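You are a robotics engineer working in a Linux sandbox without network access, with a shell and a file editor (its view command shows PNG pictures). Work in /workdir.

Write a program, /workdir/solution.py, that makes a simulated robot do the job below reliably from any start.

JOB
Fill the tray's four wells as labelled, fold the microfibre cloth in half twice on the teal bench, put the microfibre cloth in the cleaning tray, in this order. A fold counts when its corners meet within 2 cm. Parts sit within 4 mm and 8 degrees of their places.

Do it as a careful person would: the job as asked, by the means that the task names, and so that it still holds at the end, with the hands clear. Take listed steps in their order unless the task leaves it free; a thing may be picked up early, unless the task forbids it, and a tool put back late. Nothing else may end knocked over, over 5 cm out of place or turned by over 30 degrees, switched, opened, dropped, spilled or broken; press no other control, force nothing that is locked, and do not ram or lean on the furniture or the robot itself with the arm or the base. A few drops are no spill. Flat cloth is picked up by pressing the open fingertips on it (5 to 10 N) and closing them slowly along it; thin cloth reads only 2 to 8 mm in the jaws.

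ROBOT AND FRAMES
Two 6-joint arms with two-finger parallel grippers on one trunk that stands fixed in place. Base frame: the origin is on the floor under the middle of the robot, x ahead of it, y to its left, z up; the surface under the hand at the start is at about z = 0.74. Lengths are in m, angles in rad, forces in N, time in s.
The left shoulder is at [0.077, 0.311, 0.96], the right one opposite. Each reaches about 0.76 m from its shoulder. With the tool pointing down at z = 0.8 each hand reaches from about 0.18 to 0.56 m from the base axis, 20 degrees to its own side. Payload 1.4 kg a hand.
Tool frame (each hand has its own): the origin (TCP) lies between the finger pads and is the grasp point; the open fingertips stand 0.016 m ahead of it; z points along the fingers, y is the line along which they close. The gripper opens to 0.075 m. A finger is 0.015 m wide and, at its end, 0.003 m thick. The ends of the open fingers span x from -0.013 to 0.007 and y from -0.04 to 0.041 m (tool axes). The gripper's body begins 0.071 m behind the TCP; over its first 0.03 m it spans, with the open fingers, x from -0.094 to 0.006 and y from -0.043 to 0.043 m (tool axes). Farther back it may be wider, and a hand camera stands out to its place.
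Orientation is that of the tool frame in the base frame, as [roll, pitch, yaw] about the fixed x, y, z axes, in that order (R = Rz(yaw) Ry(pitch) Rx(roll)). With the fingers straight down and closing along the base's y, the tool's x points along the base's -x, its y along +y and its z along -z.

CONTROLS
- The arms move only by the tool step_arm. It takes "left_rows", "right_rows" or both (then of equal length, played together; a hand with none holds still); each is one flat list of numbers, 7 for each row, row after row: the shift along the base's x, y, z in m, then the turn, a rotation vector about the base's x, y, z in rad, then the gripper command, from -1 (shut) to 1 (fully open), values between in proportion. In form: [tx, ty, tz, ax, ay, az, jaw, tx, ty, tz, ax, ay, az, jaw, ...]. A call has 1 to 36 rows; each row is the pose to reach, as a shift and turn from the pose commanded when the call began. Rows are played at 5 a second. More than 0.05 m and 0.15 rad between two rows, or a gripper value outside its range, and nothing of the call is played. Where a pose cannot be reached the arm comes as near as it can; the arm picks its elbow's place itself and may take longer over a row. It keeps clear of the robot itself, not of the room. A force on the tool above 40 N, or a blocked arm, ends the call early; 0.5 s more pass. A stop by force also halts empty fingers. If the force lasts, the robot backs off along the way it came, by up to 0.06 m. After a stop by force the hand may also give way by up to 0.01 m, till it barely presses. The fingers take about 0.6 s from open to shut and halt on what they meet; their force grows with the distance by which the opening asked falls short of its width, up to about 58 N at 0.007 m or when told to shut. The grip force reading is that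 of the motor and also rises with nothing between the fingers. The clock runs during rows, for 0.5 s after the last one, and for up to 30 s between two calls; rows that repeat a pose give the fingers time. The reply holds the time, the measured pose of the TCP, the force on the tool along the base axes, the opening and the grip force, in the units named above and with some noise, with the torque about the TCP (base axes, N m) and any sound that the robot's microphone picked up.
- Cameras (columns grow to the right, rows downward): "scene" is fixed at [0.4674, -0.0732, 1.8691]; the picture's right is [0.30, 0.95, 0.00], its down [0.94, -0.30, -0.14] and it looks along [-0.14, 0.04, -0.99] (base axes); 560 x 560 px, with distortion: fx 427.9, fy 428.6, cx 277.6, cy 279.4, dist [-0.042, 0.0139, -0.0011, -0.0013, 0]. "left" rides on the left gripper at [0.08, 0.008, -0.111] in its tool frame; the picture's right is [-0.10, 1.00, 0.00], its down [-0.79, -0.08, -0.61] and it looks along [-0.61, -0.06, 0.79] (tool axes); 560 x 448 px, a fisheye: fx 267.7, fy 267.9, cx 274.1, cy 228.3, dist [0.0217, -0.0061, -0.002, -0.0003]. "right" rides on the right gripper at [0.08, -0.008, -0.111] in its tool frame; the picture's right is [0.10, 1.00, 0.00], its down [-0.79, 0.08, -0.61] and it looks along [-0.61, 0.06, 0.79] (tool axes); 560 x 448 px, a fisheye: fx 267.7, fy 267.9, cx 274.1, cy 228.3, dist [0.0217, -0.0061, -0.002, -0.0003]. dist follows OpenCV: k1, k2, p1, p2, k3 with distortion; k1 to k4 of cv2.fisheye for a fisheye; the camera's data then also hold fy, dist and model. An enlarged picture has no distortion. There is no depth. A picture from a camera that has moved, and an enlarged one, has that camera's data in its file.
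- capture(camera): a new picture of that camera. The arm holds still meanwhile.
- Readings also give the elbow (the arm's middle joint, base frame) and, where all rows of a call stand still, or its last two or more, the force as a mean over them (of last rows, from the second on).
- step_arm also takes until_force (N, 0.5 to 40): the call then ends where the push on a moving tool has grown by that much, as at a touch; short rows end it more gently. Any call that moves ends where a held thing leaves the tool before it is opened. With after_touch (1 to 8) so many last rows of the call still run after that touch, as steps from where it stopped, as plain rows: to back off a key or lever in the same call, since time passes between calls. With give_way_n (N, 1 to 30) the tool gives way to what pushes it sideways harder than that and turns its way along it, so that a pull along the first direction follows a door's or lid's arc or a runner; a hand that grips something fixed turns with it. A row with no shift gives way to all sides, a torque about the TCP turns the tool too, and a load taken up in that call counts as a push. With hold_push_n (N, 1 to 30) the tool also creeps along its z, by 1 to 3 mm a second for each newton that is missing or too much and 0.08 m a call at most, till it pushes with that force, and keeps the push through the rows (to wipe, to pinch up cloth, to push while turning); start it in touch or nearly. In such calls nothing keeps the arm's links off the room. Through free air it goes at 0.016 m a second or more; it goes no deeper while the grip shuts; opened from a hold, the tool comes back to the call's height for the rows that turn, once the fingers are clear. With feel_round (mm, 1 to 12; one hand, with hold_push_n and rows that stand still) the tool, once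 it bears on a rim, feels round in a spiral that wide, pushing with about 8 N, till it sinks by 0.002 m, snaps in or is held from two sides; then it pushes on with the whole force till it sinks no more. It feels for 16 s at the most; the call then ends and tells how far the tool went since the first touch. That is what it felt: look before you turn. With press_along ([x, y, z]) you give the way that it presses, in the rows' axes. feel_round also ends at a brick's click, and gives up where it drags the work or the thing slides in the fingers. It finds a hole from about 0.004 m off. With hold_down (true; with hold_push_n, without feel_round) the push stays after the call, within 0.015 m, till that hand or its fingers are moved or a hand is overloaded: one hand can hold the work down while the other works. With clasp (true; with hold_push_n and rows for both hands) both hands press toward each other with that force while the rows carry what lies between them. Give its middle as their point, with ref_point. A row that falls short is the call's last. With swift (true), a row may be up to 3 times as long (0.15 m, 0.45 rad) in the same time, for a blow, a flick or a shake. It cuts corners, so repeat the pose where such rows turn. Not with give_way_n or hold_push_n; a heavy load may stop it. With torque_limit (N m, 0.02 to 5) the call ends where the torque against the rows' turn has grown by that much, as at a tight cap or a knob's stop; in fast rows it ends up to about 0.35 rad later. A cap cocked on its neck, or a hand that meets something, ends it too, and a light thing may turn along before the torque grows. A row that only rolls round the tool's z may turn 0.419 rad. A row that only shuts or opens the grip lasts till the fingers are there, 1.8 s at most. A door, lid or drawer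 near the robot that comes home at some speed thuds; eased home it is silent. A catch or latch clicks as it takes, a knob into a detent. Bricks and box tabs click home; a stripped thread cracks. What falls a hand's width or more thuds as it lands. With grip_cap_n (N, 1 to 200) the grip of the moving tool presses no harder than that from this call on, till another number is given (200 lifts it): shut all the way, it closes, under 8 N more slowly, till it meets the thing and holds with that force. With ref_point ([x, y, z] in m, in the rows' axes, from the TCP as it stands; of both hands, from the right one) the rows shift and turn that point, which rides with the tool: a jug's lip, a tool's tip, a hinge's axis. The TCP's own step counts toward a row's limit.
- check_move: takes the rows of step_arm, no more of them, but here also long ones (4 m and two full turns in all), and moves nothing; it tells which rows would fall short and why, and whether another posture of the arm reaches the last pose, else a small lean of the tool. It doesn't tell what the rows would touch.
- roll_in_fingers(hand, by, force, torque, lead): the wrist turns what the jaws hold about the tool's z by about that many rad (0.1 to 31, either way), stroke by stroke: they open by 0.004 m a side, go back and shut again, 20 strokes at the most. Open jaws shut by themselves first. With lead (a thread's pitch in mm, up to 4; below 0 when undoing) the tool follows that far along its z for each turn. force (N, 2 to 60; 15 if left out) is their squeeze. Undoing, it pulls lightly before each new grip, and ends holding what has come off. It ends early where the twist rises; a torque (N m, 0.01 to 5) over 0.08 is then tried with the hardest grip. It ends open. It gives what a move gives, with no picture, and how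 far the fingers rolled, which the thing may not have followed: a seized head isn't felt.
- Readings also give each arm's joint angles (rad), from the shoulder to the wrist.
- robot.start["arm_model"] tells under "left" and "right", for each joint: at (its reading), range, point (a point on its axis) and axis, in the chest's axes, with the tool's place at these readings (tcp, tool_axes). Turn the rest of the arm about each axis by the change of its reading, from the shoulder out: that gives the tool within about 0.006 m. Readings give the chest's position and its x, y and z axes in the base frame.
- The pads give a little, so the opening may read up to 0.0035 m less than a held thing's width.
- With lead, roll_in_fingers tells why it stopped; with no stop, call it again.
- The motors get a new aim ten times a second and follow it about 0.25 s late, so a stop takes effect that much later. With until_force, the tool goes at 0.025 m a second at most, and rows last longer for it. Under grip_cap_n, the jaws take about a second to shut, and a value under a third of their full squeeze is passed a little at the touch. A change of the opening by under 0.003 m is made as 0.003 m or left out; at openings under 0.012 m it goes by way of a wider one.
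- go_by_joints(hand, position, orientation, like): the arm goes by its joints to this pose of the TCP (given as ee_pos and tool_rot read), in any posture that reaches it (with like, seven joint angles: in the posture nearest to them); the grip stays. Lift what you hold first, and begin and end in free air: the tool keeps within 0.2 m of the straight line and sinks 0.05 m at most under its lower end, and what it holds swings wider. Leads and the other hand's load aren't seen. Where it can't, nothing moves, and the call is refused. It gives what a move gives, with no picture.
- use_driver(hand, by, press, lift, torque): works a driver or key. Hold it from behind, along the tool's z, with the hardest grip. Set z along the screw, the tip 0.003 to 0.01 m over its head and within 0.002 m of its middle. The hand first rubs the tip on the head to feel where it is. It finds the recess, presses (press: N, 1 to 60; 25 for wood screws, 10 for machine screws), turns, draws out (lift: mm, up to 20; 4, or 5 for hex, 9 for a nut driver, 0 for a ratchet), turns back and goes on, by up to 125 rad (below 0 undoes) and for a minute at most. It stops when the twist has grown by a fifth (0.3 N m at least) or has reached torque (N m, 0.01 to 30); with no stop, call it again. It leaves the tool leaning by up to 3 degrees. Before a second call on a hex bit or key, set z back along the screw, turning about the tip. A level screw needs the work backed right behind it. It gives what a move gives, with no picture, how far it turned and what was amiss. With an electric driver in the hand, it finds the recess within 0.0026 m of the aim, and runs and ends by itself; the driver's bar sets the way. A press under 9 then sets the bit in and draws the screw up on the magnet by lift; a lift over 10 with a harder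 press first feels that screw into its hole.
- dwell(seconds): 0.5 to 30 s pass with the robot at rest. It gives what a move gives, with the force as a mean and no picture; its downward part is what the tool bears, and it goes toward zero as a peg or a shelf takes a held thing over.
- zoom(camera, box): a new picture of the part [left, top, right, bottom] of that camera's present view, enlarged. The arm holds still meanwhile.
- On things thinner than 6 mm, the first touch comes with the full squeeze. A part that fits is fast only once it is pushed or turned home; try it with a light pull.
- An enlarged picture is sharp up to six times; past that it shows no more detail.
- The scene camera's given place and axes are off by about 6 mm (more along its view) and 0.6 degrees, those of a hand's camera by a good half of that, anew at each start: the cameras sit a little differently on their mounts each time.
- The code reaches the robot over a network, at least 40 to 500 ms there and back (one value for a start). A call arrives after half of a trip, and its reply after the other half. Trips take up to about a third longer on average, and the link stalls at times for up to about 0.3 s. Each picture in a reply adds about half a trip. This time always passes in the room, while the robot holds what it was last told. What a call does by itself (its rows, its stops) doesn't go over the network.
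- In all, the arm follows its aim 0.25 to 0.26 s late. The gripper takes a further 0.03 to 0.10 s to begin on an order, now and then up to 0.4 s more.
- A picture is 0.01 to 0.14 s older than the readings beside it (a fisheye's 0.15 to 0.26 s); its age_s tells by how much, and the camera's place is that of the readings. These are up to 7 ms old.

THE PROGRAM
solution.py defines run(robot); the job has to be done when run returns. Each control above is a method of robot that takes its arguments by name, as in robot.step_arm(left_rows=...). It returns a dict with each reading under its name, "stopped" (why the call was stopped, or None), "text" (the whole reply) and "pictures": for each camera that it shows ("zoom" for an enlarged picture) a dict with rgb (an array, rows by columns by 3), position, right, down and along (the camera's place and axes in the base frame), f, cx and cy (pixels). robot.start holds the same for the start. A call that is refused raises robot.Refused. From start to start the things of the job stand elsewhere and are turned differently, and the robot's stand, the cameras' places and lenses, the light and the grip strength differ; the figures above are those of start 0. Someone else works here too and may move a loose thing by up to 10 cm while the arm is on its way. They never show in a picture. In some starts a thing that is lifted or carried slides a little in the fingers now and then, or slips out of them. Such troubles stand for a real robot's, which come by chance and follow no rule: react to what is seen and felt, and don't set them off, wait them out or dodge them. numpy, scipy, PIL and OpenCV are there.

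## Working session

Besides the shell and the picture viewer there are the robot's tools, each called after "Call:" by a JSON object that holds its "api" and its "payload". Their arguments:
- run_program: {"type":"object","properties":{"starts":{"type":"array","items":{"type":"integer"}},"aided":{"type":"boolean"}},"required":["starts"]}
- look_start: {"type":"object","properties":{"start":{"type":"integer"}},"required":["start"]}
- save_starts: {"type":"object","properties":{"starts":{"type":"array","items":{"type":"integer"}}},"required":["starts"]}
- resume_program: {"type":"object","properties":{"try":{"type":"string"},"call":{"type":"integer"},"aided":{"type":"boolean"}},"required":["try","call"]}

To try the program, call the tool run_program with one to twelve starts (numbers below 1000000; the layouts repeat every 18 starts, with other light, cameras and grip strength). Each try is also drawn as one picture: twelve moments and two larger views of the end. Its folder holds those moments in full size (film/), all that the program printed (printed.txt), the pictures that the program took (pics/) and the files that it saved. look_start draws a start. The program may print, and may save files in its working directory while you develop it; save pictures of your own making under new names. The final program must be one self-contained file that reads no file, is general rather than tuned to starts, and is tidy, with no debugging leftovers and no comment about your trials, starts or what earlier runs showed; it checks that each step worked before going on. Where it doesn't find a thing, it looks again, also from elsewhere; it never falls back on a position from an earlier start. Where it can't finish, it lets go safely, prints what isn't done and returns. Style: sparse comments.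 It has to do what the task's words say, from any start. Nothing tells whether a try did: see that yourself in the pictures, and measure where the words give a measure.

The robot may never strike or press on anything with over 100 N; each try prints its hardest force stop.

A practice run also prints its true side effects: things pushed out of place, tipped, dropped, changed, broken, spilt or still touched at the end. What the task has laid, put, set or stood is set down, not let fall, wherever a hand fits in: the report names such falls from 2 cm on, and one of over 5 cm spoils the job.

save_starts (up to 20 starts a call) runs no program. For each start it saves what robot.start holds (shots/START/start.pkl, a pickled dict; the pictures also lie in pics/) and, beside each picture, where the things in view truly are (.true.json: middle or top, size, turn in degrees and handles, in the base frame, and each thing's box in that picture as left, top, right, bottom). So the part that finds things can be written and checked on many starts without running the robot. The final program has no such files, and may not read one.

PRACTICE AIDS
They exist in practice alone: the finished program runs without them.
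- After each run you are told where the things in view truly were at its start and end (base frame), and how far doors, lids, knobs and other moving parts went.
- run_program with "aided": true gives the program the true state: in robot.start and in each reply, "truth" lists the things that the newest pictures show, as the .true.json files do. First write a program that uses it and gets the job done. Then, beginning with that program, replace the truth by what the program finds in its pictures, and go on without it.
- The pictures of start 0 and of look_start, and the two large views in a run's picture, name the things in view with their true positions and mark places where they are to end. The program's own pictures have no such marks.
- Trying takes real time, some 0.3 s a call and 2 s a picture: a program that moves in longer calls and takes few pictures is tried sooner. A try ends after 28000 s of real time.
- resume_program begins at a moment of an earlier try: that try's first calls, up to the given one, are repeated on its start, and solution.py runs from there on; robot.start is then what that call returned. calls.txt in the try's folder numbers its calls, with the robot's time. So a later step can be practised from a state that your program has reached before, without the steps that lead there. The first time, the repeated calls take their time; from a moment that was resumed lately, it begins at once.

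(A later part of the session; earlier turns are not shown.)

View /tmp/m.png

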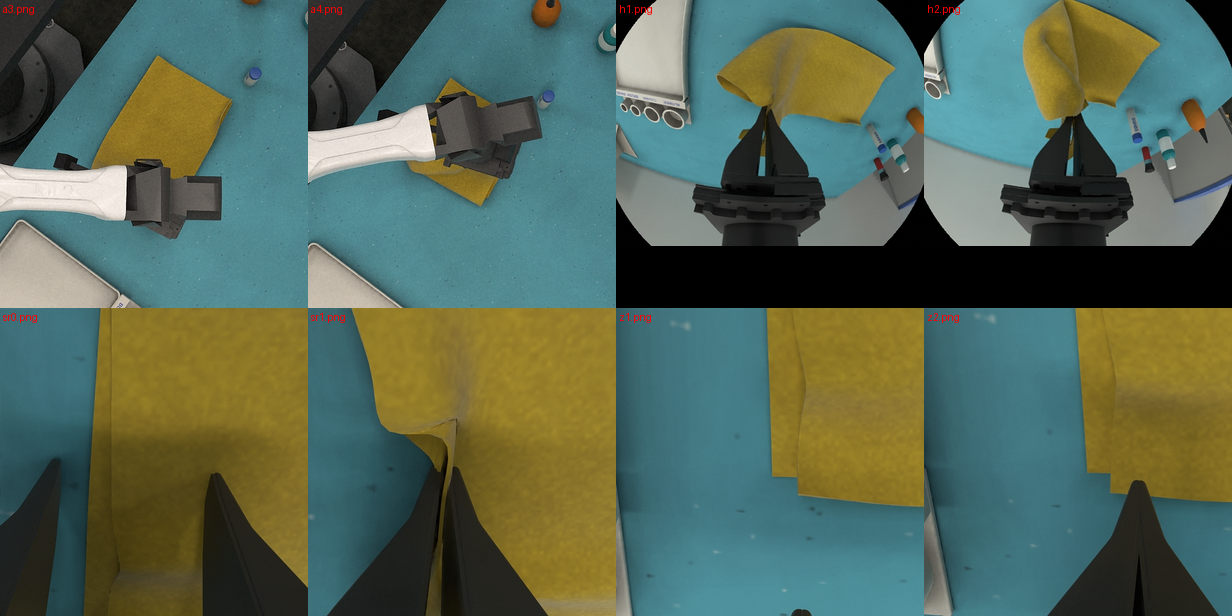

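```bash
cd /workdir && ls && cat src/10_base.py src/20_cam.py
```

```text
__pycache__
build.sh
core.py
dev.py
exp.py
harness.py
mont.py
pics
runs
shots
solution.py
src
start0
tmp
vis.py
"""Fill the tray's wells, fold the cloth twice and lay it in the tray.

The scene camera maps the specks in the bench top. The hand cameras find themselves
on that map, which gives each arm's joint errors; all moves are planned in true poses.
"""
import cv2
import numpy as np
from scipy import ndimage
from scipy.optimize import least_squares
from scipy.spatial import cKDTree
from scipy.spatial.transform import Rotation

BENCH = 0.74
UP = np.array([0.0, 0.0, 1.0])
DOWN = np.diag([-1.0, 1.0, -1.0])
OPEN = 0.075
TIP = 0.016
JOINTS = [0, 1, 3, 4, 5, 6]


class Trouble(Exception):
    """A step that did not work."""


class OutOfReach(Trouble):
    """A move that the arm cannot make."""


# ---------------------------------------------------------------- geometry

def rot(v):
    return cv2.Rodrigues(np.asarray(v, float))[0]


def rotvec(R):
    return Rotation.from_matrix(R).as_rotvec()


def nearest_rotation(M):
    u, _, v = np.linalg.svd(np.asarray(M, float))
    return u @ v


def norm(v):
    return np.linalg.norm(v, axis=-1)


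def unit(v):
    v = np.asarray(v, float)
    return v / (norm(v)[..., None] + 1e-12)


def wrap(a):
    return (a + np.pi) % (2 * np.pi) - np.pi


def heading(a):
    return np.array([np.cos(a), np.sin(a), 0.0])


def bearing(v):
    return np.arctan2(v[1], v[0])


def at(p, z):
    return np.array([p[0], p[1], z])


def tool(yaw, tilt=0.0):
    """Fingers down, leaning by tilt toward the heading yaw, closing across it."""
    return rot([0, 0, yaw]) @ rot([0, -tilt, 0]) @ DOWN


def yaw_tilt(R):
    yaw = bearing(np.cross(R[:, 1], UP))
    return yaw, np.arctan2(R[:, 2] @ heading(yaw), -R[2, 2])


def skew(v):
    return np.cross(np.eye(3), np.asarray(v)[..., None, :])


def line(a, b, step=0.025, turn=0.1, rows=1):
    """Poses (position, rotation, opening) from after a up to b."""
    w = rotvec(b[1] @ a[1].T)
    n = int(max(rows, np.ceil(norm(b[0] - a[0]) / step), np.ceil(norm(w) / turn)))
    return [(a[0] + (b[0] - a[0]) * s, rot(w * s) @ a[1], a[2] + (b[2] - a[2]) * s)
            for s in np.arange(1, n + 1) / n]


def route(poses, **pace):
    return [p for a, b in zip(poses, poses[1:]) for p in line(a, b, **pace)]


class Chain:
    """Kinematics of one arm."""

    def __init__(self, model, chest):
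        self.q0 = np.array(model['at'])[JOINTS]
        self.limits = np.array(model['range'])[JOINTS]
        self.points = np.array(model['point'])[JOINTS] + chest
        self.axes = unit(np.array(model['axis'])[JOINTS])
        self.p0 = np.array(model['tcp']) + chest
        self.R0 = nearest_rotation(np.array(model['tool_axes']).T)

    def frames(self, q):
        R, t, points, axes = np.eye(3), np.zeros(3), [], []
        for point, axis, angle in zip(self.points, self.axes, q - self.q0):
            points.append(R @ point + t)
            axes.append(R @ axis)
            R = R @ rot(axis * angle)
            t = points[-1] - R @ point
        return R @ self.p0 + t, R @ self.R0, np.array(points), np.array(axes)

    def pose(self, q):
        return self.frames(q)[:2]

    def solve(self, p, R, q):
        """Joint angles for a pose, and how far they miss it."""
        for _ in range(30):
            now, turned, points, axes = self.frames(q)
            miss = np.r_[p - now, 0.2 * rotvec(R @ turned.T)]
            if np.abs(miss).max() < 3e-5:
                break
            J = np.vstack([np.cross(axes, now - points).T, 0.2 * axes.T])
            step = np.linalg.solve(J.T @ J + 1e-5 * np.eye(6), J.T @ miss)
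            q = q + step * min(1.0, 0.4 / np.abs(step).max())
            q[2] = max(q[2], 0.3)
        return q, norm(miss)

    def load(self, q):
        """Rough gravity torque on each joint."""
        p, _, points, axes = self.frames(q)
        centres = [points[0], (points[1] + points[2]) / 2, (points[2] + points[3]) / 2,
                   points[4], points[5], 0.7 * points[5] + 0.3 * p]
        masses = np.array([0.0, 1.2, 0.9, 0.4, 0.35, 0.7])
        levers = np.triu(np.ones((6, 6)))[..., None] * (np.array(centres) - points[:, None])
        return (axes * np.cross(masses @ levers, -9.8 * UP)).sum(1)


# ---------------------------------------------------------------- cameras

class View:
    """A picture with its camera."""

    def __init__(self, picture):
        self.rgb = picture['rgb']
        self.p = np.array(picture['position'], float)
        self.R = nearest_rotation(np.array([picture[k] for k in ('right', 'down', 'along')]).T)
        self.f = np.array([picture['f'], picture.get('fy', picture['f'])])
        self.c = np.array([picture['cx'], picture['cy']])
        self.model = picture.get('model')
        self.k = np.array(picture.get('dist', []), float)
        self.hand = None

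    def _distort(self, x):
        if self.model != 'radial':
            return x
        k, a, b = self.k, x[..., :1], x[..., 1:]
        r = np.minimum(a * a + b * b, 2.0)
        tangent = [2 * k[2] * a * b + k[3] * (r + 2 * a * a), 2 * k[3] * a * b + k[2] * (r + 2 * b * b)]
        return x * (1 + k[0] * r + k[1] * r ** 2 + k[4] * r ** 3) + np.concatenate(tangent, -1)

    def _fisheye(self, t):
        return 1 + sum(k * t ** (2 * i + 2) for i, k in enumerate(self.k))

    def project(self, points):
        X = (np.asarray(points, float) - self.p) @ self.R
        if self.model == 'fisheye':
            t = np.minimum(np.arctan2(norm(X[..., :2]), X[..., 2]), 1.6)[..., None]
            x = unit(X[..., :2]) * t * self._fisheye(t)
        else:
            x = self._distort(X[..., :2] / np.maximum(X[..., 2:], 1e-3))
        return x * self.f + self.c

    def rays(self, pixels):
        """Directions in the camera's axes."""
        d = (np.asarray(pixels, float) - self.c) / self.f
        if self.model == 'fisheye':
            t = r = norm(d)[..., None]
            for _ in range(6):
                t = r / self._fisheye(t)
            return np.concatenate([unit(d) * np.sin(t), np.cos(t)], -1)
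        x = d
        for _ in range(6):
            x = x + d - self._distort(x)
        return unit(np.concatenate([x, np.ones_like(x[..., :1])], -1))

    def ground(self, pixels, z=BENCH):
        d = self.rays(pixels) @ self.R.T
        return self.p + d * (z - self.p[2]) / np.minimum(d[..., 2:], -1e-3)

    def inside(self, pixels, margin=0):
        size = np.array(self.rgb.shape[1::-1])
        ok = ((pixels >= margin) & (pixels <= size - 1 - margin)).all(-1)
        return ok & (norm(pixels - self.c) < 285 - margin) if self.model == 'fisheye' else ok

    def box(self, points, margin=4):
        """A square zoom box round some points."""
        px = self.project(points).reshape(-1, 2)
        size = np.array(self.rgb.shape[1::-1]) - 1
        half = np.clip(np.ptp(px, axis=0).max() / 2 + margin, 35, size.min() / 2)
        mid = np.clip((px.min(0) + px.max(0)) / 2, half, size - half)
        return [int(v) for v in np.r_[mid - half, mid + half]]


def sample(image, pixels):
    flat = np.asarray(pixels, np.float32).reshape(-1, 2)
    padded = np.zeros((-(-len(flat) // 1000) * 1000, 2), np.float32)
    padded[:len(flat)] = flat
    out = cv2.remap(image, padded.reshape(-1, 1000, 2), None, cv2.INTER_LINEAR, borderMode=cv2.BORDER_REPLICATE)
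    return out.reshape(len(padded), -1)[:len(flat)].reshape(np.shape(pixels)[:-1] + image.shape[2:])


def channels(rgb, blur=3):
    return np.moveaxis(cv2.medianBlur(rgb, blur).astype(np.float32) + 2, -1, 0)


def teal(rgb):
    r, g, b = channels(rgb, 5)
    return (r < 0.82 * g) & (b > 0.75 * g) & (b < 1.4 * g) & (g > 40)


def specks(rgb, least):
    """Light and dark specks in the bench top: pixels and signed strengths."""
    bench = ndimage.binary_closing(teal(rgb), iterations=2).astype(np.uint8)
    bench = cv2.erode(bench, np.ones((11, 11), np.uint8), borderValue=0) > 0
    if bench.sum() < 500:
        return np.zeros((0, 2)), np.zeros(0)
    grey = np.log(rgb.astype(np.float32) @ np.float32([0.3, 0.4, 0.3]) + 8)
    d = cv2.GaussianBlur(grey, (0, 0), 1.1) - cv2.GaussianBlur(grey, (0, 0), 2.2)
    d /= 1.48 * np.median(np.abs(d[bench])) + 1e-6
    size = np.abs(d)
    y, x = np.nonzero(bench & (size > least) & (size >= cv2.dilate(size, np.ones((7, 7), np.uint8))))
    xx = d[y, x + 1] + d[y, x - 1] - 2 * d[y, x]
    yy = d[y + 1, x] + d[y - 1, x] - 2 * d[y, x]
    xy = (d[y + 1, x + 1] + d[y - 1, x - 1] - d[y + 1, x - 1] - d[y - 1, x + 1]) / 4
    round_ = xx * yy - xy ** 2 > 0.13 * (xx + yy) ** 2
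    x, y, xx, yy = x[round_], y[round_], xx[round_], yy[round_]
    return np.c_[x - (d[y, x + 1] - d[y, x - 1]) / (2 * xx), y - (d[y + 1, x] - d[y - 1, x]) / (2 * yy)], d[y, x]


def bench_hits(p, R, rays, pivot):
    """Where rays meet the bench, and how that follows a shift and a turn about pivot."""
    w = rays @ R.T
    fall = np.minimum(w[:, 2], -0.05)
    reach = (BENCH - p[2]) / fall
    hits = p + w * reach[:, None]
    A = np.tile(np.eye(3)[:2], (len(w), 1, 1))
    A[:, :, 2] = -w[:, :2] / fall[:, None]
    return hits[:, :2], np.concatenate([A, -A @ skew(hits - pivot)], 2), reach


def moved(p, R, x, pivot):
    return pivot + x[:3] + rot(x[3:]) @ (p - pivot), rot(x[3:]) @ R


class SpeckMap:
    """The bench's specks as the scene camera sees them."""

    def __init__(self, view):
        self.p, self.R = view.p, view.R
        self.rays, self.signs = np.zeros((0, 3)), np.zeros(0)
        self.place(self.p, self.R)

    def place(self, p, R):
        self.p, self.R = p, R
        self.xy, self.J, _ = bench_hits(p, R, self.rays, p)
        self.tree = cKDTree(np.c_[self.xy, self.signs])

    def add(self, view):
        pixels, strength = specks(view.rgb, 4.5)
        rays, signs = view.rays(pixels), np.sign(strength)
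        new = self.tree.query(np.c_[bench_hits(self.p, self.R, rays, self.p)[0], signs])[0] > 0.002
        self.rays, self.signs = np.vstack([self.rays, rays[new]]), np.r_[self.signs, signs[new]]
        self.place(self.p, self.R)

    def _search(self, hits, J, noise, signs, prior, beam=120):
        """Beam search over the pairings of specks, with a Kalman update for each."""
        X, P, score = np.zeros((1, 6)), prior[None], np.zeros(1)
        for hit, Ji, N, sign in zip(hits, J, noise, signs):
            guess = hit + X @ Ji.T
            PJ = P @ Ji.T
            S = Ji @ PJ + 2 * N
            W = np.linalg.inv(S)
            k = 24 if len(X) < beam else 6
            e = self.xy[self.tree.query(np.c_[guess, np.full(len(X), sign)], k)[1]] - guess[:, None]
            gain = np.log(6.4e-5) - 0.5 * (np.log(np.linalg.det(S))[:, None] + np.einsum('bki,bij,bkj->bk', e, W, e))
            gain = (np.c_[gain, np.full(len(X), np.log(0.4))] + score[:, None]).ravel()
            best = np.argsort(-gain)[:beam]
            b, c = np.divmod(best, k + 1)
            K = (PJ @ W)[b] * (c < k)[:, None, None]
            X = X[b] + np.einsum('bij,bj->bi', K, e[b, np.minimum(c, k - 1)])
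            P, score = P[b] - K @ PJ[b].transpose(0, 2, 1), gain[best]
        return X[0], P[0], score[0]

    def locate(self, view, pivot, shift, turn):
        """The camera's true pose, its information, and how it follows the scene camera's pose."""
        pixels, strength = specks(view.rgb, 3.8)
        if len(pixels) < 6 or len(self.xy) < 100:
            return None
        rays, signs = view.rays(pixels), np.sign(strength)
        hits, J, reach = bench_hits(view.p, view.R, rays, pivot)
        usable = (reach < 0.5) & (np.abs(J[:, :, 2]).max(1) < 3) & (self.tree.query(np.c_[hits, signs])[0] < 0.04)
        keep = [i for i in np.argsort(-np.minimum(np.abs(strength), 9) / np.sqrt(reach)) if usable[i]]
        if len(keep) < 6:
            return None
        rays, signs, hits, J, reach = rays[keep], signs[keep], hits[keep], J[keep], reach[keep]
        noise = J[:, :, :3] @ J[:, :, :3].transpose(0, 2, 1) * (reach[:, None, None] * 0.0026) ** 2
        noise += np.eye(2) * 0.0004 ** 2
        prior = np.diag(np.repeat([shift, turn], 3) ** 2)
        x, C, score = self._search(hits[:45], J[:45], noise[:45], signs[:45], prior)
        if score < (25 if turn > 0.02 else 12):
            return None
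        guess = hits + J @ x
        for _ in range(5):
            match = self.tree.query(np.c_[guess, signs])[1]
            e = self.xy[match] - guess
            good = np.einsum('ni,nij,nj->n', e, np.linalg.inv(noise + J @ C @ J.transpose(0, 2, 1)), e) < 8
            p, R = moved(view.p, view.R, x, pivot)
            hits, J, _ = bench_hits(p, R, rays, pivot + x[:3])
            JW = J[good].transpose(0, 2, 1) @ np.linalg.inv(noise[good])
            info = (JW @ J[good]).sum(0)
            C = np.linalg.inv(info + np.linalg.inv(prior))
            dx = C @ (np.einsum('nij,nj->i', JW, (self.xy[match] - hits)[good]) - np.linalg.solve(prior, x))
            x = np.r_[x[:3] + dx[:3], rotvec(rot(dx[3:]) @ rot(x[3:]))]
            guess = hits + J @ dx
        if good.sum() < 8:
            return None
        return moved(view.p, view.R, x, pivot), C, C @ (JW @ self.J[match[good]]).sum(0)
```

```bash
cd /workdir && cat src/30_arm.py
```

```text
# ---------------------------------------------------------------- arms

# An arm's errors: joint offsets, sag under load and backlash, the camera's seat, and the
# tool's shift in the middle of its work space, where the readings are nearly right.
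ERROR_MEAN = np.r_[0, -0.005, 0, 0, 0, 0, 0, 0.0007, 0, 0.0073, 0.007, 0,
                   -0.003, -0.0017, -0.0004, -0.0008, -0.003, -0.0018, np.zeros(9)]
ERROR_SPREAD = np.r_[0.008, 0.01, 0.01, 0.065, 0.05, 0.06, 1e-5, 0.0005, 0.0007, 0.003, 0.005, 0.003,
                     np.full(6, 0.001), np.full(3, 0.0006), np.full(3, 0.005), np.full(3, 0.0012)]
SCENE_SPREAD = np.array([0.006, 0.006, 0.012, 0.01, 0.01, 0.01])
WOBBLE = np.diag(np.repeat([0.0006, 0.0025], 3) ** 2)
FRICTION = np.array([0.008, 0.024, 0.021, 0.021, 0.019, 0.015])
STIFFNESS = np.array([80.0, 80.0, 80.0, 10.0, 10.0, 10.0])
FINGER_APEX = np.array([0.0058, 0.0395, 0.0160])


class Arm:
    def __init__(self, name, start):
        self.name, self.side = name, 1 if name == 'left' else -1
        self.chain = Chain(start['arm_model'][name], np.array(start['chest position']))
        self.shoulder = self.chain.points[0]
        self.read(start)
        middle = self.chain.solve(np.array([0.4, 0.3 * self.side, 0.85]), DOWN, self.q)[0]
        self.middle = middle, np.array([np.ones(6), self.chain.load(middle), np.zeros(6)])
        self.fixes = []
        self.adopt(ERROR_MEAN)
        self.aim, self.jaw = self.q.copy(), self.opening
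        self.way, self.droop = np.zeros(6), np.zeros(6)
        self.plain = View(start['pictures'][name])
        p, R = self.chain.pose(self.q)
        self.mount = R.T @ (self.plain.p - p), R.T @ self.plain.R

    def read(self, reply):
        p = np.array(reply[self.name + '_ee_pos'])
        R = Rotation.from_euler('xyz', reply[self.name + '_tool_rot']).as_matrix()
        q = np.array(reply[self.name + '_joint angles'])[JOINTS]
        exact, miss = self.chain.solve(p, R, q)
        self.q = exact if miss < 1e-3 and np.abs(exact - q).max() < 0.01 else q
        self.opening = reply[self.name + '_opening']
        self.grip = reply[self.name + '_grasp_force']
        self.force = np.array(reply[self.name + '_ft_force'])

    def adopt(self, errors):
        self.errors, self.shift = errors, np.zeros(3)
        p, _, self.middle_gradient = self.model(*self.middle)
        self.shift = self.chain.pose(self.middle[0])[0] - p + errors[24:]

    def terms(self):
        return np.array([np.ones(6), self.chain.load(self.q), np.tanh((self.aim - self.q - self.droop) / 0.005)])

    def model(self, q, terms):
        """The tool's true pose at these readings, and its gradient by the joints' errors."""
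        p, R, points, axes = self.chain.frames(q + (terms * self.errors[:18].reshape(3, 6)).sum(0))
        J = np.vstack([np.cross(axes, p - points).T, axes.T])
        return p + self.shift, R, np.hstack([J * term for term in terms])

    def pose(self):
        return self.model(self.q, self.terms())[:2]

    def state(self):
        return (*self.pose(), self.jaw)

    def camera(self, p, R):
        return p + R @ (self.mount[0] + self.errors[18:21]), R @ rot(self.errors[21:24]) @ self.mount[1]

    def view_from(self, p, R):
        self.plain.p, self.plain.R = self.camera(p, R)
        return self.plain

    def joints(self, p, R, near=None):
        """Readings at which the tool truly has this pose, or None."""
        if near is None:
            swing = self.side * -bearing(p - self.shoulder)
            roll = wrap(yaw_tilt(R)[0] - bearing(p - self.shoulder))
            near = np.array([swing, 0.8, 1.2, 1.0, 1.57, self.side * roll])
        q, miss = self.chain.solve(p - self.shift, R, near + self.errors[:6])
        q = q - self.errors[:6] - self.errors[6:12] * self.chain.load(q)
        room = np.minimum(q - self.chain.limits[:, 0], self.chain.limits[:, 1] - q)
        return q if miss < 5e-4 and room.min() > 0.02 and q[2] > 0.38 else None

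    def misfit(self, fix):
        """How far a camera fix lies from the error model, and the model's gradient."""
        p, R, J = self.model(fix['q'], fix['terms'])
        J[:3] -= self.middle_gradient[:3]
        cp, cR = self.camera(p, R)
        turn = fix['pose'][1] @ cR.T
        miss = np.r_[fix['pose'][0] + turn @ (p - cp) - p, rotvec(turn)]
        seat = np.block([[R, skew(cp - p) @ R], [np.zeros((3, 3)), R]])
        return miss, np.hstack([J, seat, np.eye(6)[:, :3]])

    def strain(self, force):
        """The lead of the joints that makes the tool push with this force."""
        p, _, points, axes = self.chain.frames(self.q)
        return np.cross(axes, p - points) @ force / STIFFNESS

    def aims(self, path):
        """Joint aims for a path: each joint is led by its friction."""
        q, way, out = self.q, np.clip((self.aim - self.q - self.droop) / FRICTION, -1, 1), []
        for p, R, jaw in path:
            target = self.joints(p, R, q)
            if target is None:
                raise OutOfReach(f'the {self.name} hand cannot reach {np.round(p, 2)}')
            step = target - q
            way = np.where(np.abs(step) > 0.0015, np.sign(step), way)
            aim = target + self.droop + way * (FRICTION - self.errors[12:18])
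            out.append((np.clip(aim, self.chain.limits[:, 0] + 0.002, self.chain.limits[:, 1] - 0.002), jaw))
            q = target
        return out


def finger_shift(view, mount):
    """Shift and roll of the camera's seat that put the open fingertips where they are seen."""
    p, R = mount
    centre = FINGER_APEX * [1, 0, 1]
    across = np.array([0.0, 1.0, 0.0])
    sight = unit((centre - p) * [1, 0, 1])
    back = np.cross(across, sight)
    back *= -np.sign(back[2])
    view.p, view.R = p, R
    span, found = np.arange(-0.012, 0.012, 0.0001), []
    grey = cv2.GaussianBlur(view.rgb.astype(np.float32).mean(2), (0, 0), 0.6)
    for side in (-1, 1):
        grid = centre + (side * FINGER_APEX[1] + span)[None, :, None] * across + span[:, None, None] * back
        patch = sample(grey, view.project(grid))
        dark, light = np.percentile(patch[-30:], 10), np.median(patch[:120])
        labels = ndimage.label(patch < (dark + light) / 2)[0]
        finger = labels == np.bincount(labels[-1], minlength=2)[1:].argmax() + 1
        rows = np.nonzero(finger.sum(1) >= 10)[0]
        if light < 1.5 * dark + 8 or len(rows) < 50 or rows[0] < 30:
            return None
        y, x = np.nonzero(finger[rows[0]:rows[0] + 30])
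        if not 700 < len(x) < 1500:
            return None
        found.append([side * FINGER_APEX[1] + span[0] + 0.0001 * x.mean(), span[0] + 0.0001 * (rows[0] + y.mean())])
    (y0, h0), (y1, h1) = found
    scale = 2 * FINGER_APEX[1] / (y1 - y0)
    seen = centre + (y0 + y1) / 2 * across + ((h0 + h1) / 2 - 0.0017) * back
    roll = rot(np.cross(unit((y1 - y0) * across + (h1 - h0) * back), across))
    return np.r_[centre - scale * roll @ (seen - p) - p, rotvec(roll)]


class Rig:
    """The robot, moved and read in true poses."""

    def __init__(self, robot):
        self.robot = robot
        self.left, self.right = self.arms = [Arm(name, robot.start) for name in ('left', 'right')]
        self.scene = View(robot.start['pictures']['scene'])
        self.map = SpeckMap(self.scene)
        self.calibrated = False

    def send(self, aims, free=True, **options):
        """Play joint aims; returns why the robot stopped, if it did."""
        count = max(len(a) for a in aims.values())
        steps = [{arm: (arm.aim, arm.jaw) for arm in aims}]
        for i in range(count):
            last, goal = steps[-1], {arm: a[min(i, len(a) - 1)] for arm, a in aims.items()}
            parts = 1
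            for arm in aims:
                (p0, R0), (p1, R1) = arm.chain.pose(last[arm][0]), arm.chain.pose(goal[arm][0])
                parts = max(parts, int(norm(p1 - p0) / 0.044) + 1, int(norm(rotvec(R1 @ R0.T)) / 0.135) + 1)
            steps += [{arm: (last[arm][0] + (goal[arm][0] - last[arm][0]) * k / parts, goal[arm][1]) for arm in aims}
                      for k in range(1, parts + 1)]
        for chunk in np.array_split(np.array(steps[1:]), -(-(len(steps) - 1) // 36)):
            rows = {}
            for arm in aims:
                p0, R0 = arm.chain.pose(arm.aim)
                poses = [(*arm.chain.pose(step[arm][0]), step[arm][1]) for step in chunk]
                rows[arm.name + '_rows'] = [float(v) for p, R, jaw in poses for v in
                                            (*(p - p0), *rotvec(R @ R0.T), np.clip(2 * jaw / OPEN - 1, -1, 1))]
            reply = self.robot.step_arm(**rows, **options)
            stop = reply['stopped'] or ('out of reach' if 'out of reach' in reply['text'] else None)
            for arm in self.arms:
                before = arm.q
                arm.read(reply)
                if arm in aims:
                    self._track(arm, before, [step[arm] for step in chunk], stop, free and not options)
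                elif stop and 'measured one' in stop and f'{arm.name} hand' in stop:
                    arm.aim = arm.q.copy()
            if stop:
                return stop
        return None

    @staticmethod
    def _track(arm, before, steps, stop, free):
        """Keep account of the commanded joints and of how far the arm droops below them."""
        start, (arm.aim, arm.jaw) = arm.aim, steps[-1]
        if stop and "row's line" in stop:
            here = arm.chain.pose(arm.q)[0]
            ends = [start] + [step[0] for step in steps]
            dense = [a + (b - a) * s for a, b in zip(ends, ends[1:]) for s in np.linspace(0, 1, 10)]
            arm.aim = min(dense, key=lambda q: norm(arm.chain.pose(q)[0] - here))
        elif stop:
            arm.aim = arm.q.copy()
        elif free:
            lag = arm.aim - arm.q - arm.droop
            last_step = steps[-1][0] - ([start] + [s[0] for s in steps if np.any(s[0] != steps[-1][0])])[-1]
            led = (np.abs(arm.q - before) > 0.003) & (lag * last_step > 0) & (np.abs(lag) > 0.4 * FRICTION)
            arm.droop += np.where(led | (np.abs(lag) > FRICTION), 0.7 * (lag - np.sign(lag) * FRICTION), 0)
        if stop:
            arm.jaw = arm.opening if steps[-1][1] > arm.opening else max(steps[-1][1], 0.0)

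    def play(self, paths, rest=1, **options):
        aims = {}
        for arm, path in paths.items():
            before = path[-2] if len(path) > 1 else arm.state()
            ease = [line(before, path[-1], 1, 1, 10)[i] for i in (5, 8, 9)]
            far = norm(path[-1][0] - before[0]) > 0.008 or norm(rotvec(path[-1][1] @ before[1].T)) > 0.03
            aims[arm] = arm.aims(path[:-1] + ease if far else path)
        count = max(len(a) for a in aims.values()) + rest
        return self.send({arm: a + a[-1:] * (count - len(a)) for arm, a in aims.items()}, **options)

    def move(self, arm, p=None, R=None, jaw=None, step=0.025, **options):
        now = arm.state()
        goal = [a if b is None else b for a, b in zip(now, (p, R, jaw))]
        return self.play({arm: line(now, goal, step)}, **options)

    def settle(self, goals, within=0.001, tries=4):
        """Nudge hands onto their poses."""
        for _ in range(tries):
            off = {arm: goal for arm, goal in goals.items() if norm(arm.pose()[0] - goal[0]) > within
                   or norm(rotvec(goal[1] @ arm.pose()[1].T)) > 8 * within}
            if not off:
                return
            self.play({arm: [(*goal[:2], arm.jaw)] for arm, goal in off.items()})

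    def swing(self, goals):
        """Go by the joints through free air."""
        aims = {}
        for arm, (p, R, jaw) in goals.items():
            q = arm.joints(p, R)
            if q is None:
                raise OutOfReach(f'the {arm.name} hand cannot reach {np.round(p, 2)}')
            q = q + arm.droop + np.sign(q - arm.q) * FRICTION
            n = max(2, int(np.abs(q - arm.aim).max() / 0.085) + 2)
            shares = np.sin(np.linspace(0, np.pi / 2, n + 1)[1:]) * 0.5 + np.arange(1, n + 1) / n * 0.5
            aims[arm] = [(arm.aim + (q - arm.aim) * s, jaw) for s in (*shares, 1, 1)]
        return self.send(aims)

    def grip(self, jaws, rows=3, rest=2, **options):
        return self.send({arm: [(arm.aim, arm.jaw + (jaw - arm.jaw) * min(1, k / rows)) for k in range(1, rows + rest + 1)]
                          for arm, jaw in jaws.items()}, **options)

    def overhead(self, points=None):
        """The scene camera's picture, or the part of it round some points."""
        if points is None:
            view = View(self.robot.capture(camera='scene')['pictures']['scene'])
        else:
            view = View(self.robot.zoom(camera='scene', box=self.scene.box(points))['pictures']['zoom'])
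        view.p, view.R = self.map.p, self.map.R
        return view

    def look(self, arm, points=None):
        """A hand camera's picture, whole (which also refines the arm's model) or round some points."""
        if points is None:
            view = View(self.robot.capture(camera=arm.name)['pictures'][arm.name])
        else:
            box = arm.view_from(*arm.pose()).box(points)
            view = View(self.robot.zoom(camera=arm.name, box=box)['pictures']['zoom'])
        view.p, view.R = arm.camera(*arm.pose())
        if points is None:
            spread = (0.004, 0.015) if len(arm.fixes) > 2 else (0.006, 0.06)
            found = self.map.locate(view, arm.pose()[0], *spread)
            if found:
                arm.fixes.append(dict(q=arm.q, terms=arm.terms(), pose=found[0], C=found[1], follows=found[2],
                                      pivot=arm.pose()[0]))
                del arm.fixes[14:-30]
                self.fit([arm])
                view.p, view.R = arm.camera(*arm.pose())
        view.hand = (*arm.pose(), arm.opening)
        return view

    def fit(self, arms):
        """Fit the arms' errors to their fixes; until calibrated, the scene camera's pose too."""
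        size = len(ERROR_MEAN)
        spread = np.r_[np.tile(ERROR_SPREAD, len(arms)), SCENE_SPREAD * (1e-4 if self.calibrated else 1)]
        scene = np.zeros(6)
        for _ in range(2 if self.calibrated else 4):
            H = np.diag(spread ** -2.0)
            g = -H @ np.concatenate([arm.errors - ERROR_MEAN for arm in arms] + [scene])
            for i, arm in enumerate(arms):
                for fix in arm.fixes:
                    miss, J = arm.misfit(fix)
                    miss = miss + fix['follows'] @ scene
                    A = np.zeros((6, len(spread)))
                    A[:, i * size:(i + 1) * size], A[:, -6:] = J, -fix['follows']
                    W = np.linalg.inv(fix['C'] + WOBBLE)
                    if self.calibrated:
                        W /= max(1.0, miss @ W @ miss / 15)
                    H, g = H + A.T @ W @ A, g + A.T @ W @ miss
            step = np.linalg.solve(H, g)
            for i, arm in enumerate(arms):
                arm.adopt(arm.errors + step[i * size:(i + 1) * size])
            scene = scene + step[-6:]
        return scene

    def park(self, *arms):
        self.rise(*arms)
        self.swing({arm: (np.array([0.13, 0.57 * arm.side, 1.0]), tool(1.2 * arm.side, 0.3), arm.jaw) for arm in arms})

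    def rise(self, *arms, height=0.93):
        """Lift hands straight up, drawing in and leaning out as far as the reach needs."""
        paths = {}
        for arm in arms:
            path = [arm.state()]
            while path[-1][0][2] < height - 0.005:
                p, R, jaw = path[-1]
                out = unit(at(p - arm.shoulder, 0))
                ways = [(p + 0.02 * UP - pull * out, rot(lean * np.cross(out, UP)) @ R, jaw)
                        for pull, lean in ((0, 0), (0, 0.04), (0.01, 0.06), (0.025, 0.08), (-0.01, -0.06))]
                way = next((w for w in ways if arm.joints(w[0], w[1]) is not None), None)
                if way is None:
                    break
                path.append(way)
            if len(path) > 1:
                paths[arm] = path[1:]
        if paths:
            self.play(paths, rest=0)

    def survey(self):
        """Add the bench's specks within reach to the map."""
        self.scene = whole = self.overhead()
        bench = teal(whole.rgb)
        half = 0.21 * whole.f[0] / (whole.p[2] - BENCH)
        pixels = np.argwhere(bench)[::37, ::-1]
        places = whole.ground(pixels)
        pixels = pixels[(places[:, 0] < 0.9) & (np.abs(places[:, 1]) < 0.58)]
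        total = len(pixels)
        while len(pixels) > 0.04 * total:
            centres = np.clip(pixels[::7], half, np.array(bench.shape[::-1]) - 1 - half)
            covered = np.abs(pixels[None] - centres[:, None]).max(2) < half - 2
            best = covered.sum(1).argmax()
            if not covered[best].any():
                break
            box = [int(v) for v in np.r_[centres[best] - half, centres[best] + half]]
            self.map.add(View(self.robot.zoom(camera='scene', box=box)['pictures']['zoom']))
            pixels = pixels[~covered[best]]

    def calibrate(self):
        """Find the arms' joint errors, the cameras' seats and the scene camera's true pose."""
        self.park(*self.arms)
        self.survey()
        seats = {arm: [] for arm in self.arms}
        stations = [(0.40, 0.33, 0.93, -0.5, 0.25), (0.55, 0.27, 0.92, 0.1, 0.55), (0.47, 0.15, 0.91, 0.5, 0.35),
                    (0.44, 0.17, 0.90, -0.9, 0.15), (0.34, 0.19, 0.91, 0.0, 0.05), (0.50, 0.20, 0.90, -0.2, 0.35),
                    (0.48, 0.28, 0.91, -0.7, 0.35), (0.38, 0.22, 0.92, 0.3, 0.2)]
        for n, (x, y, z, yaw, tilt) in enumerate(stations):
            if n >= 5 and all(len(arm.fixes) >= 4 and len(seats[arm]) >= 2 for arm in self.arms):
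                break
            self.swing({arm: (np.array([x, y * arm.side, z]), tool(yaw * arm.side, tilt), OPEN) for arm in self.arms})
            for arm in self.arms:
                self.look(arm)
                if len(seats[arm]) < 3:
                    p, R = arm.pose()
                    seat = finger_shift(self.look(arm, p + np.array([[0, 0.052, TIP], [0, -0.052, TIP]]) @ R.T), arm.mount)
                    if seat is not None:
                        seats[arm].append(seat)
        for arm in self.arms:
            if len(arm.fixes) < 3:
                raise Trouble(f'the {arm.name} camera does not find the bench')
            if seats[arm]:
                seat = np.median(seats[arm], axis=0)
                arm.mount = arm.mount[0] + seat[:3], rot(seat[3:]) @ arm.mount[1]
        scene = self.fit(self.arms)
        self.map.place(*moved(self.map.p, self.map.R, scene, self.map.p))
        self.scene.p, self.scene.R = self.map.p, self.map.R
        for arm in self.arms:
            for fix in arm.fixes:
                fix['pose'] = moved(*fix['pose'], fix['follows'] @ scene, fix['pivot'])
        self.calibrated = True
```

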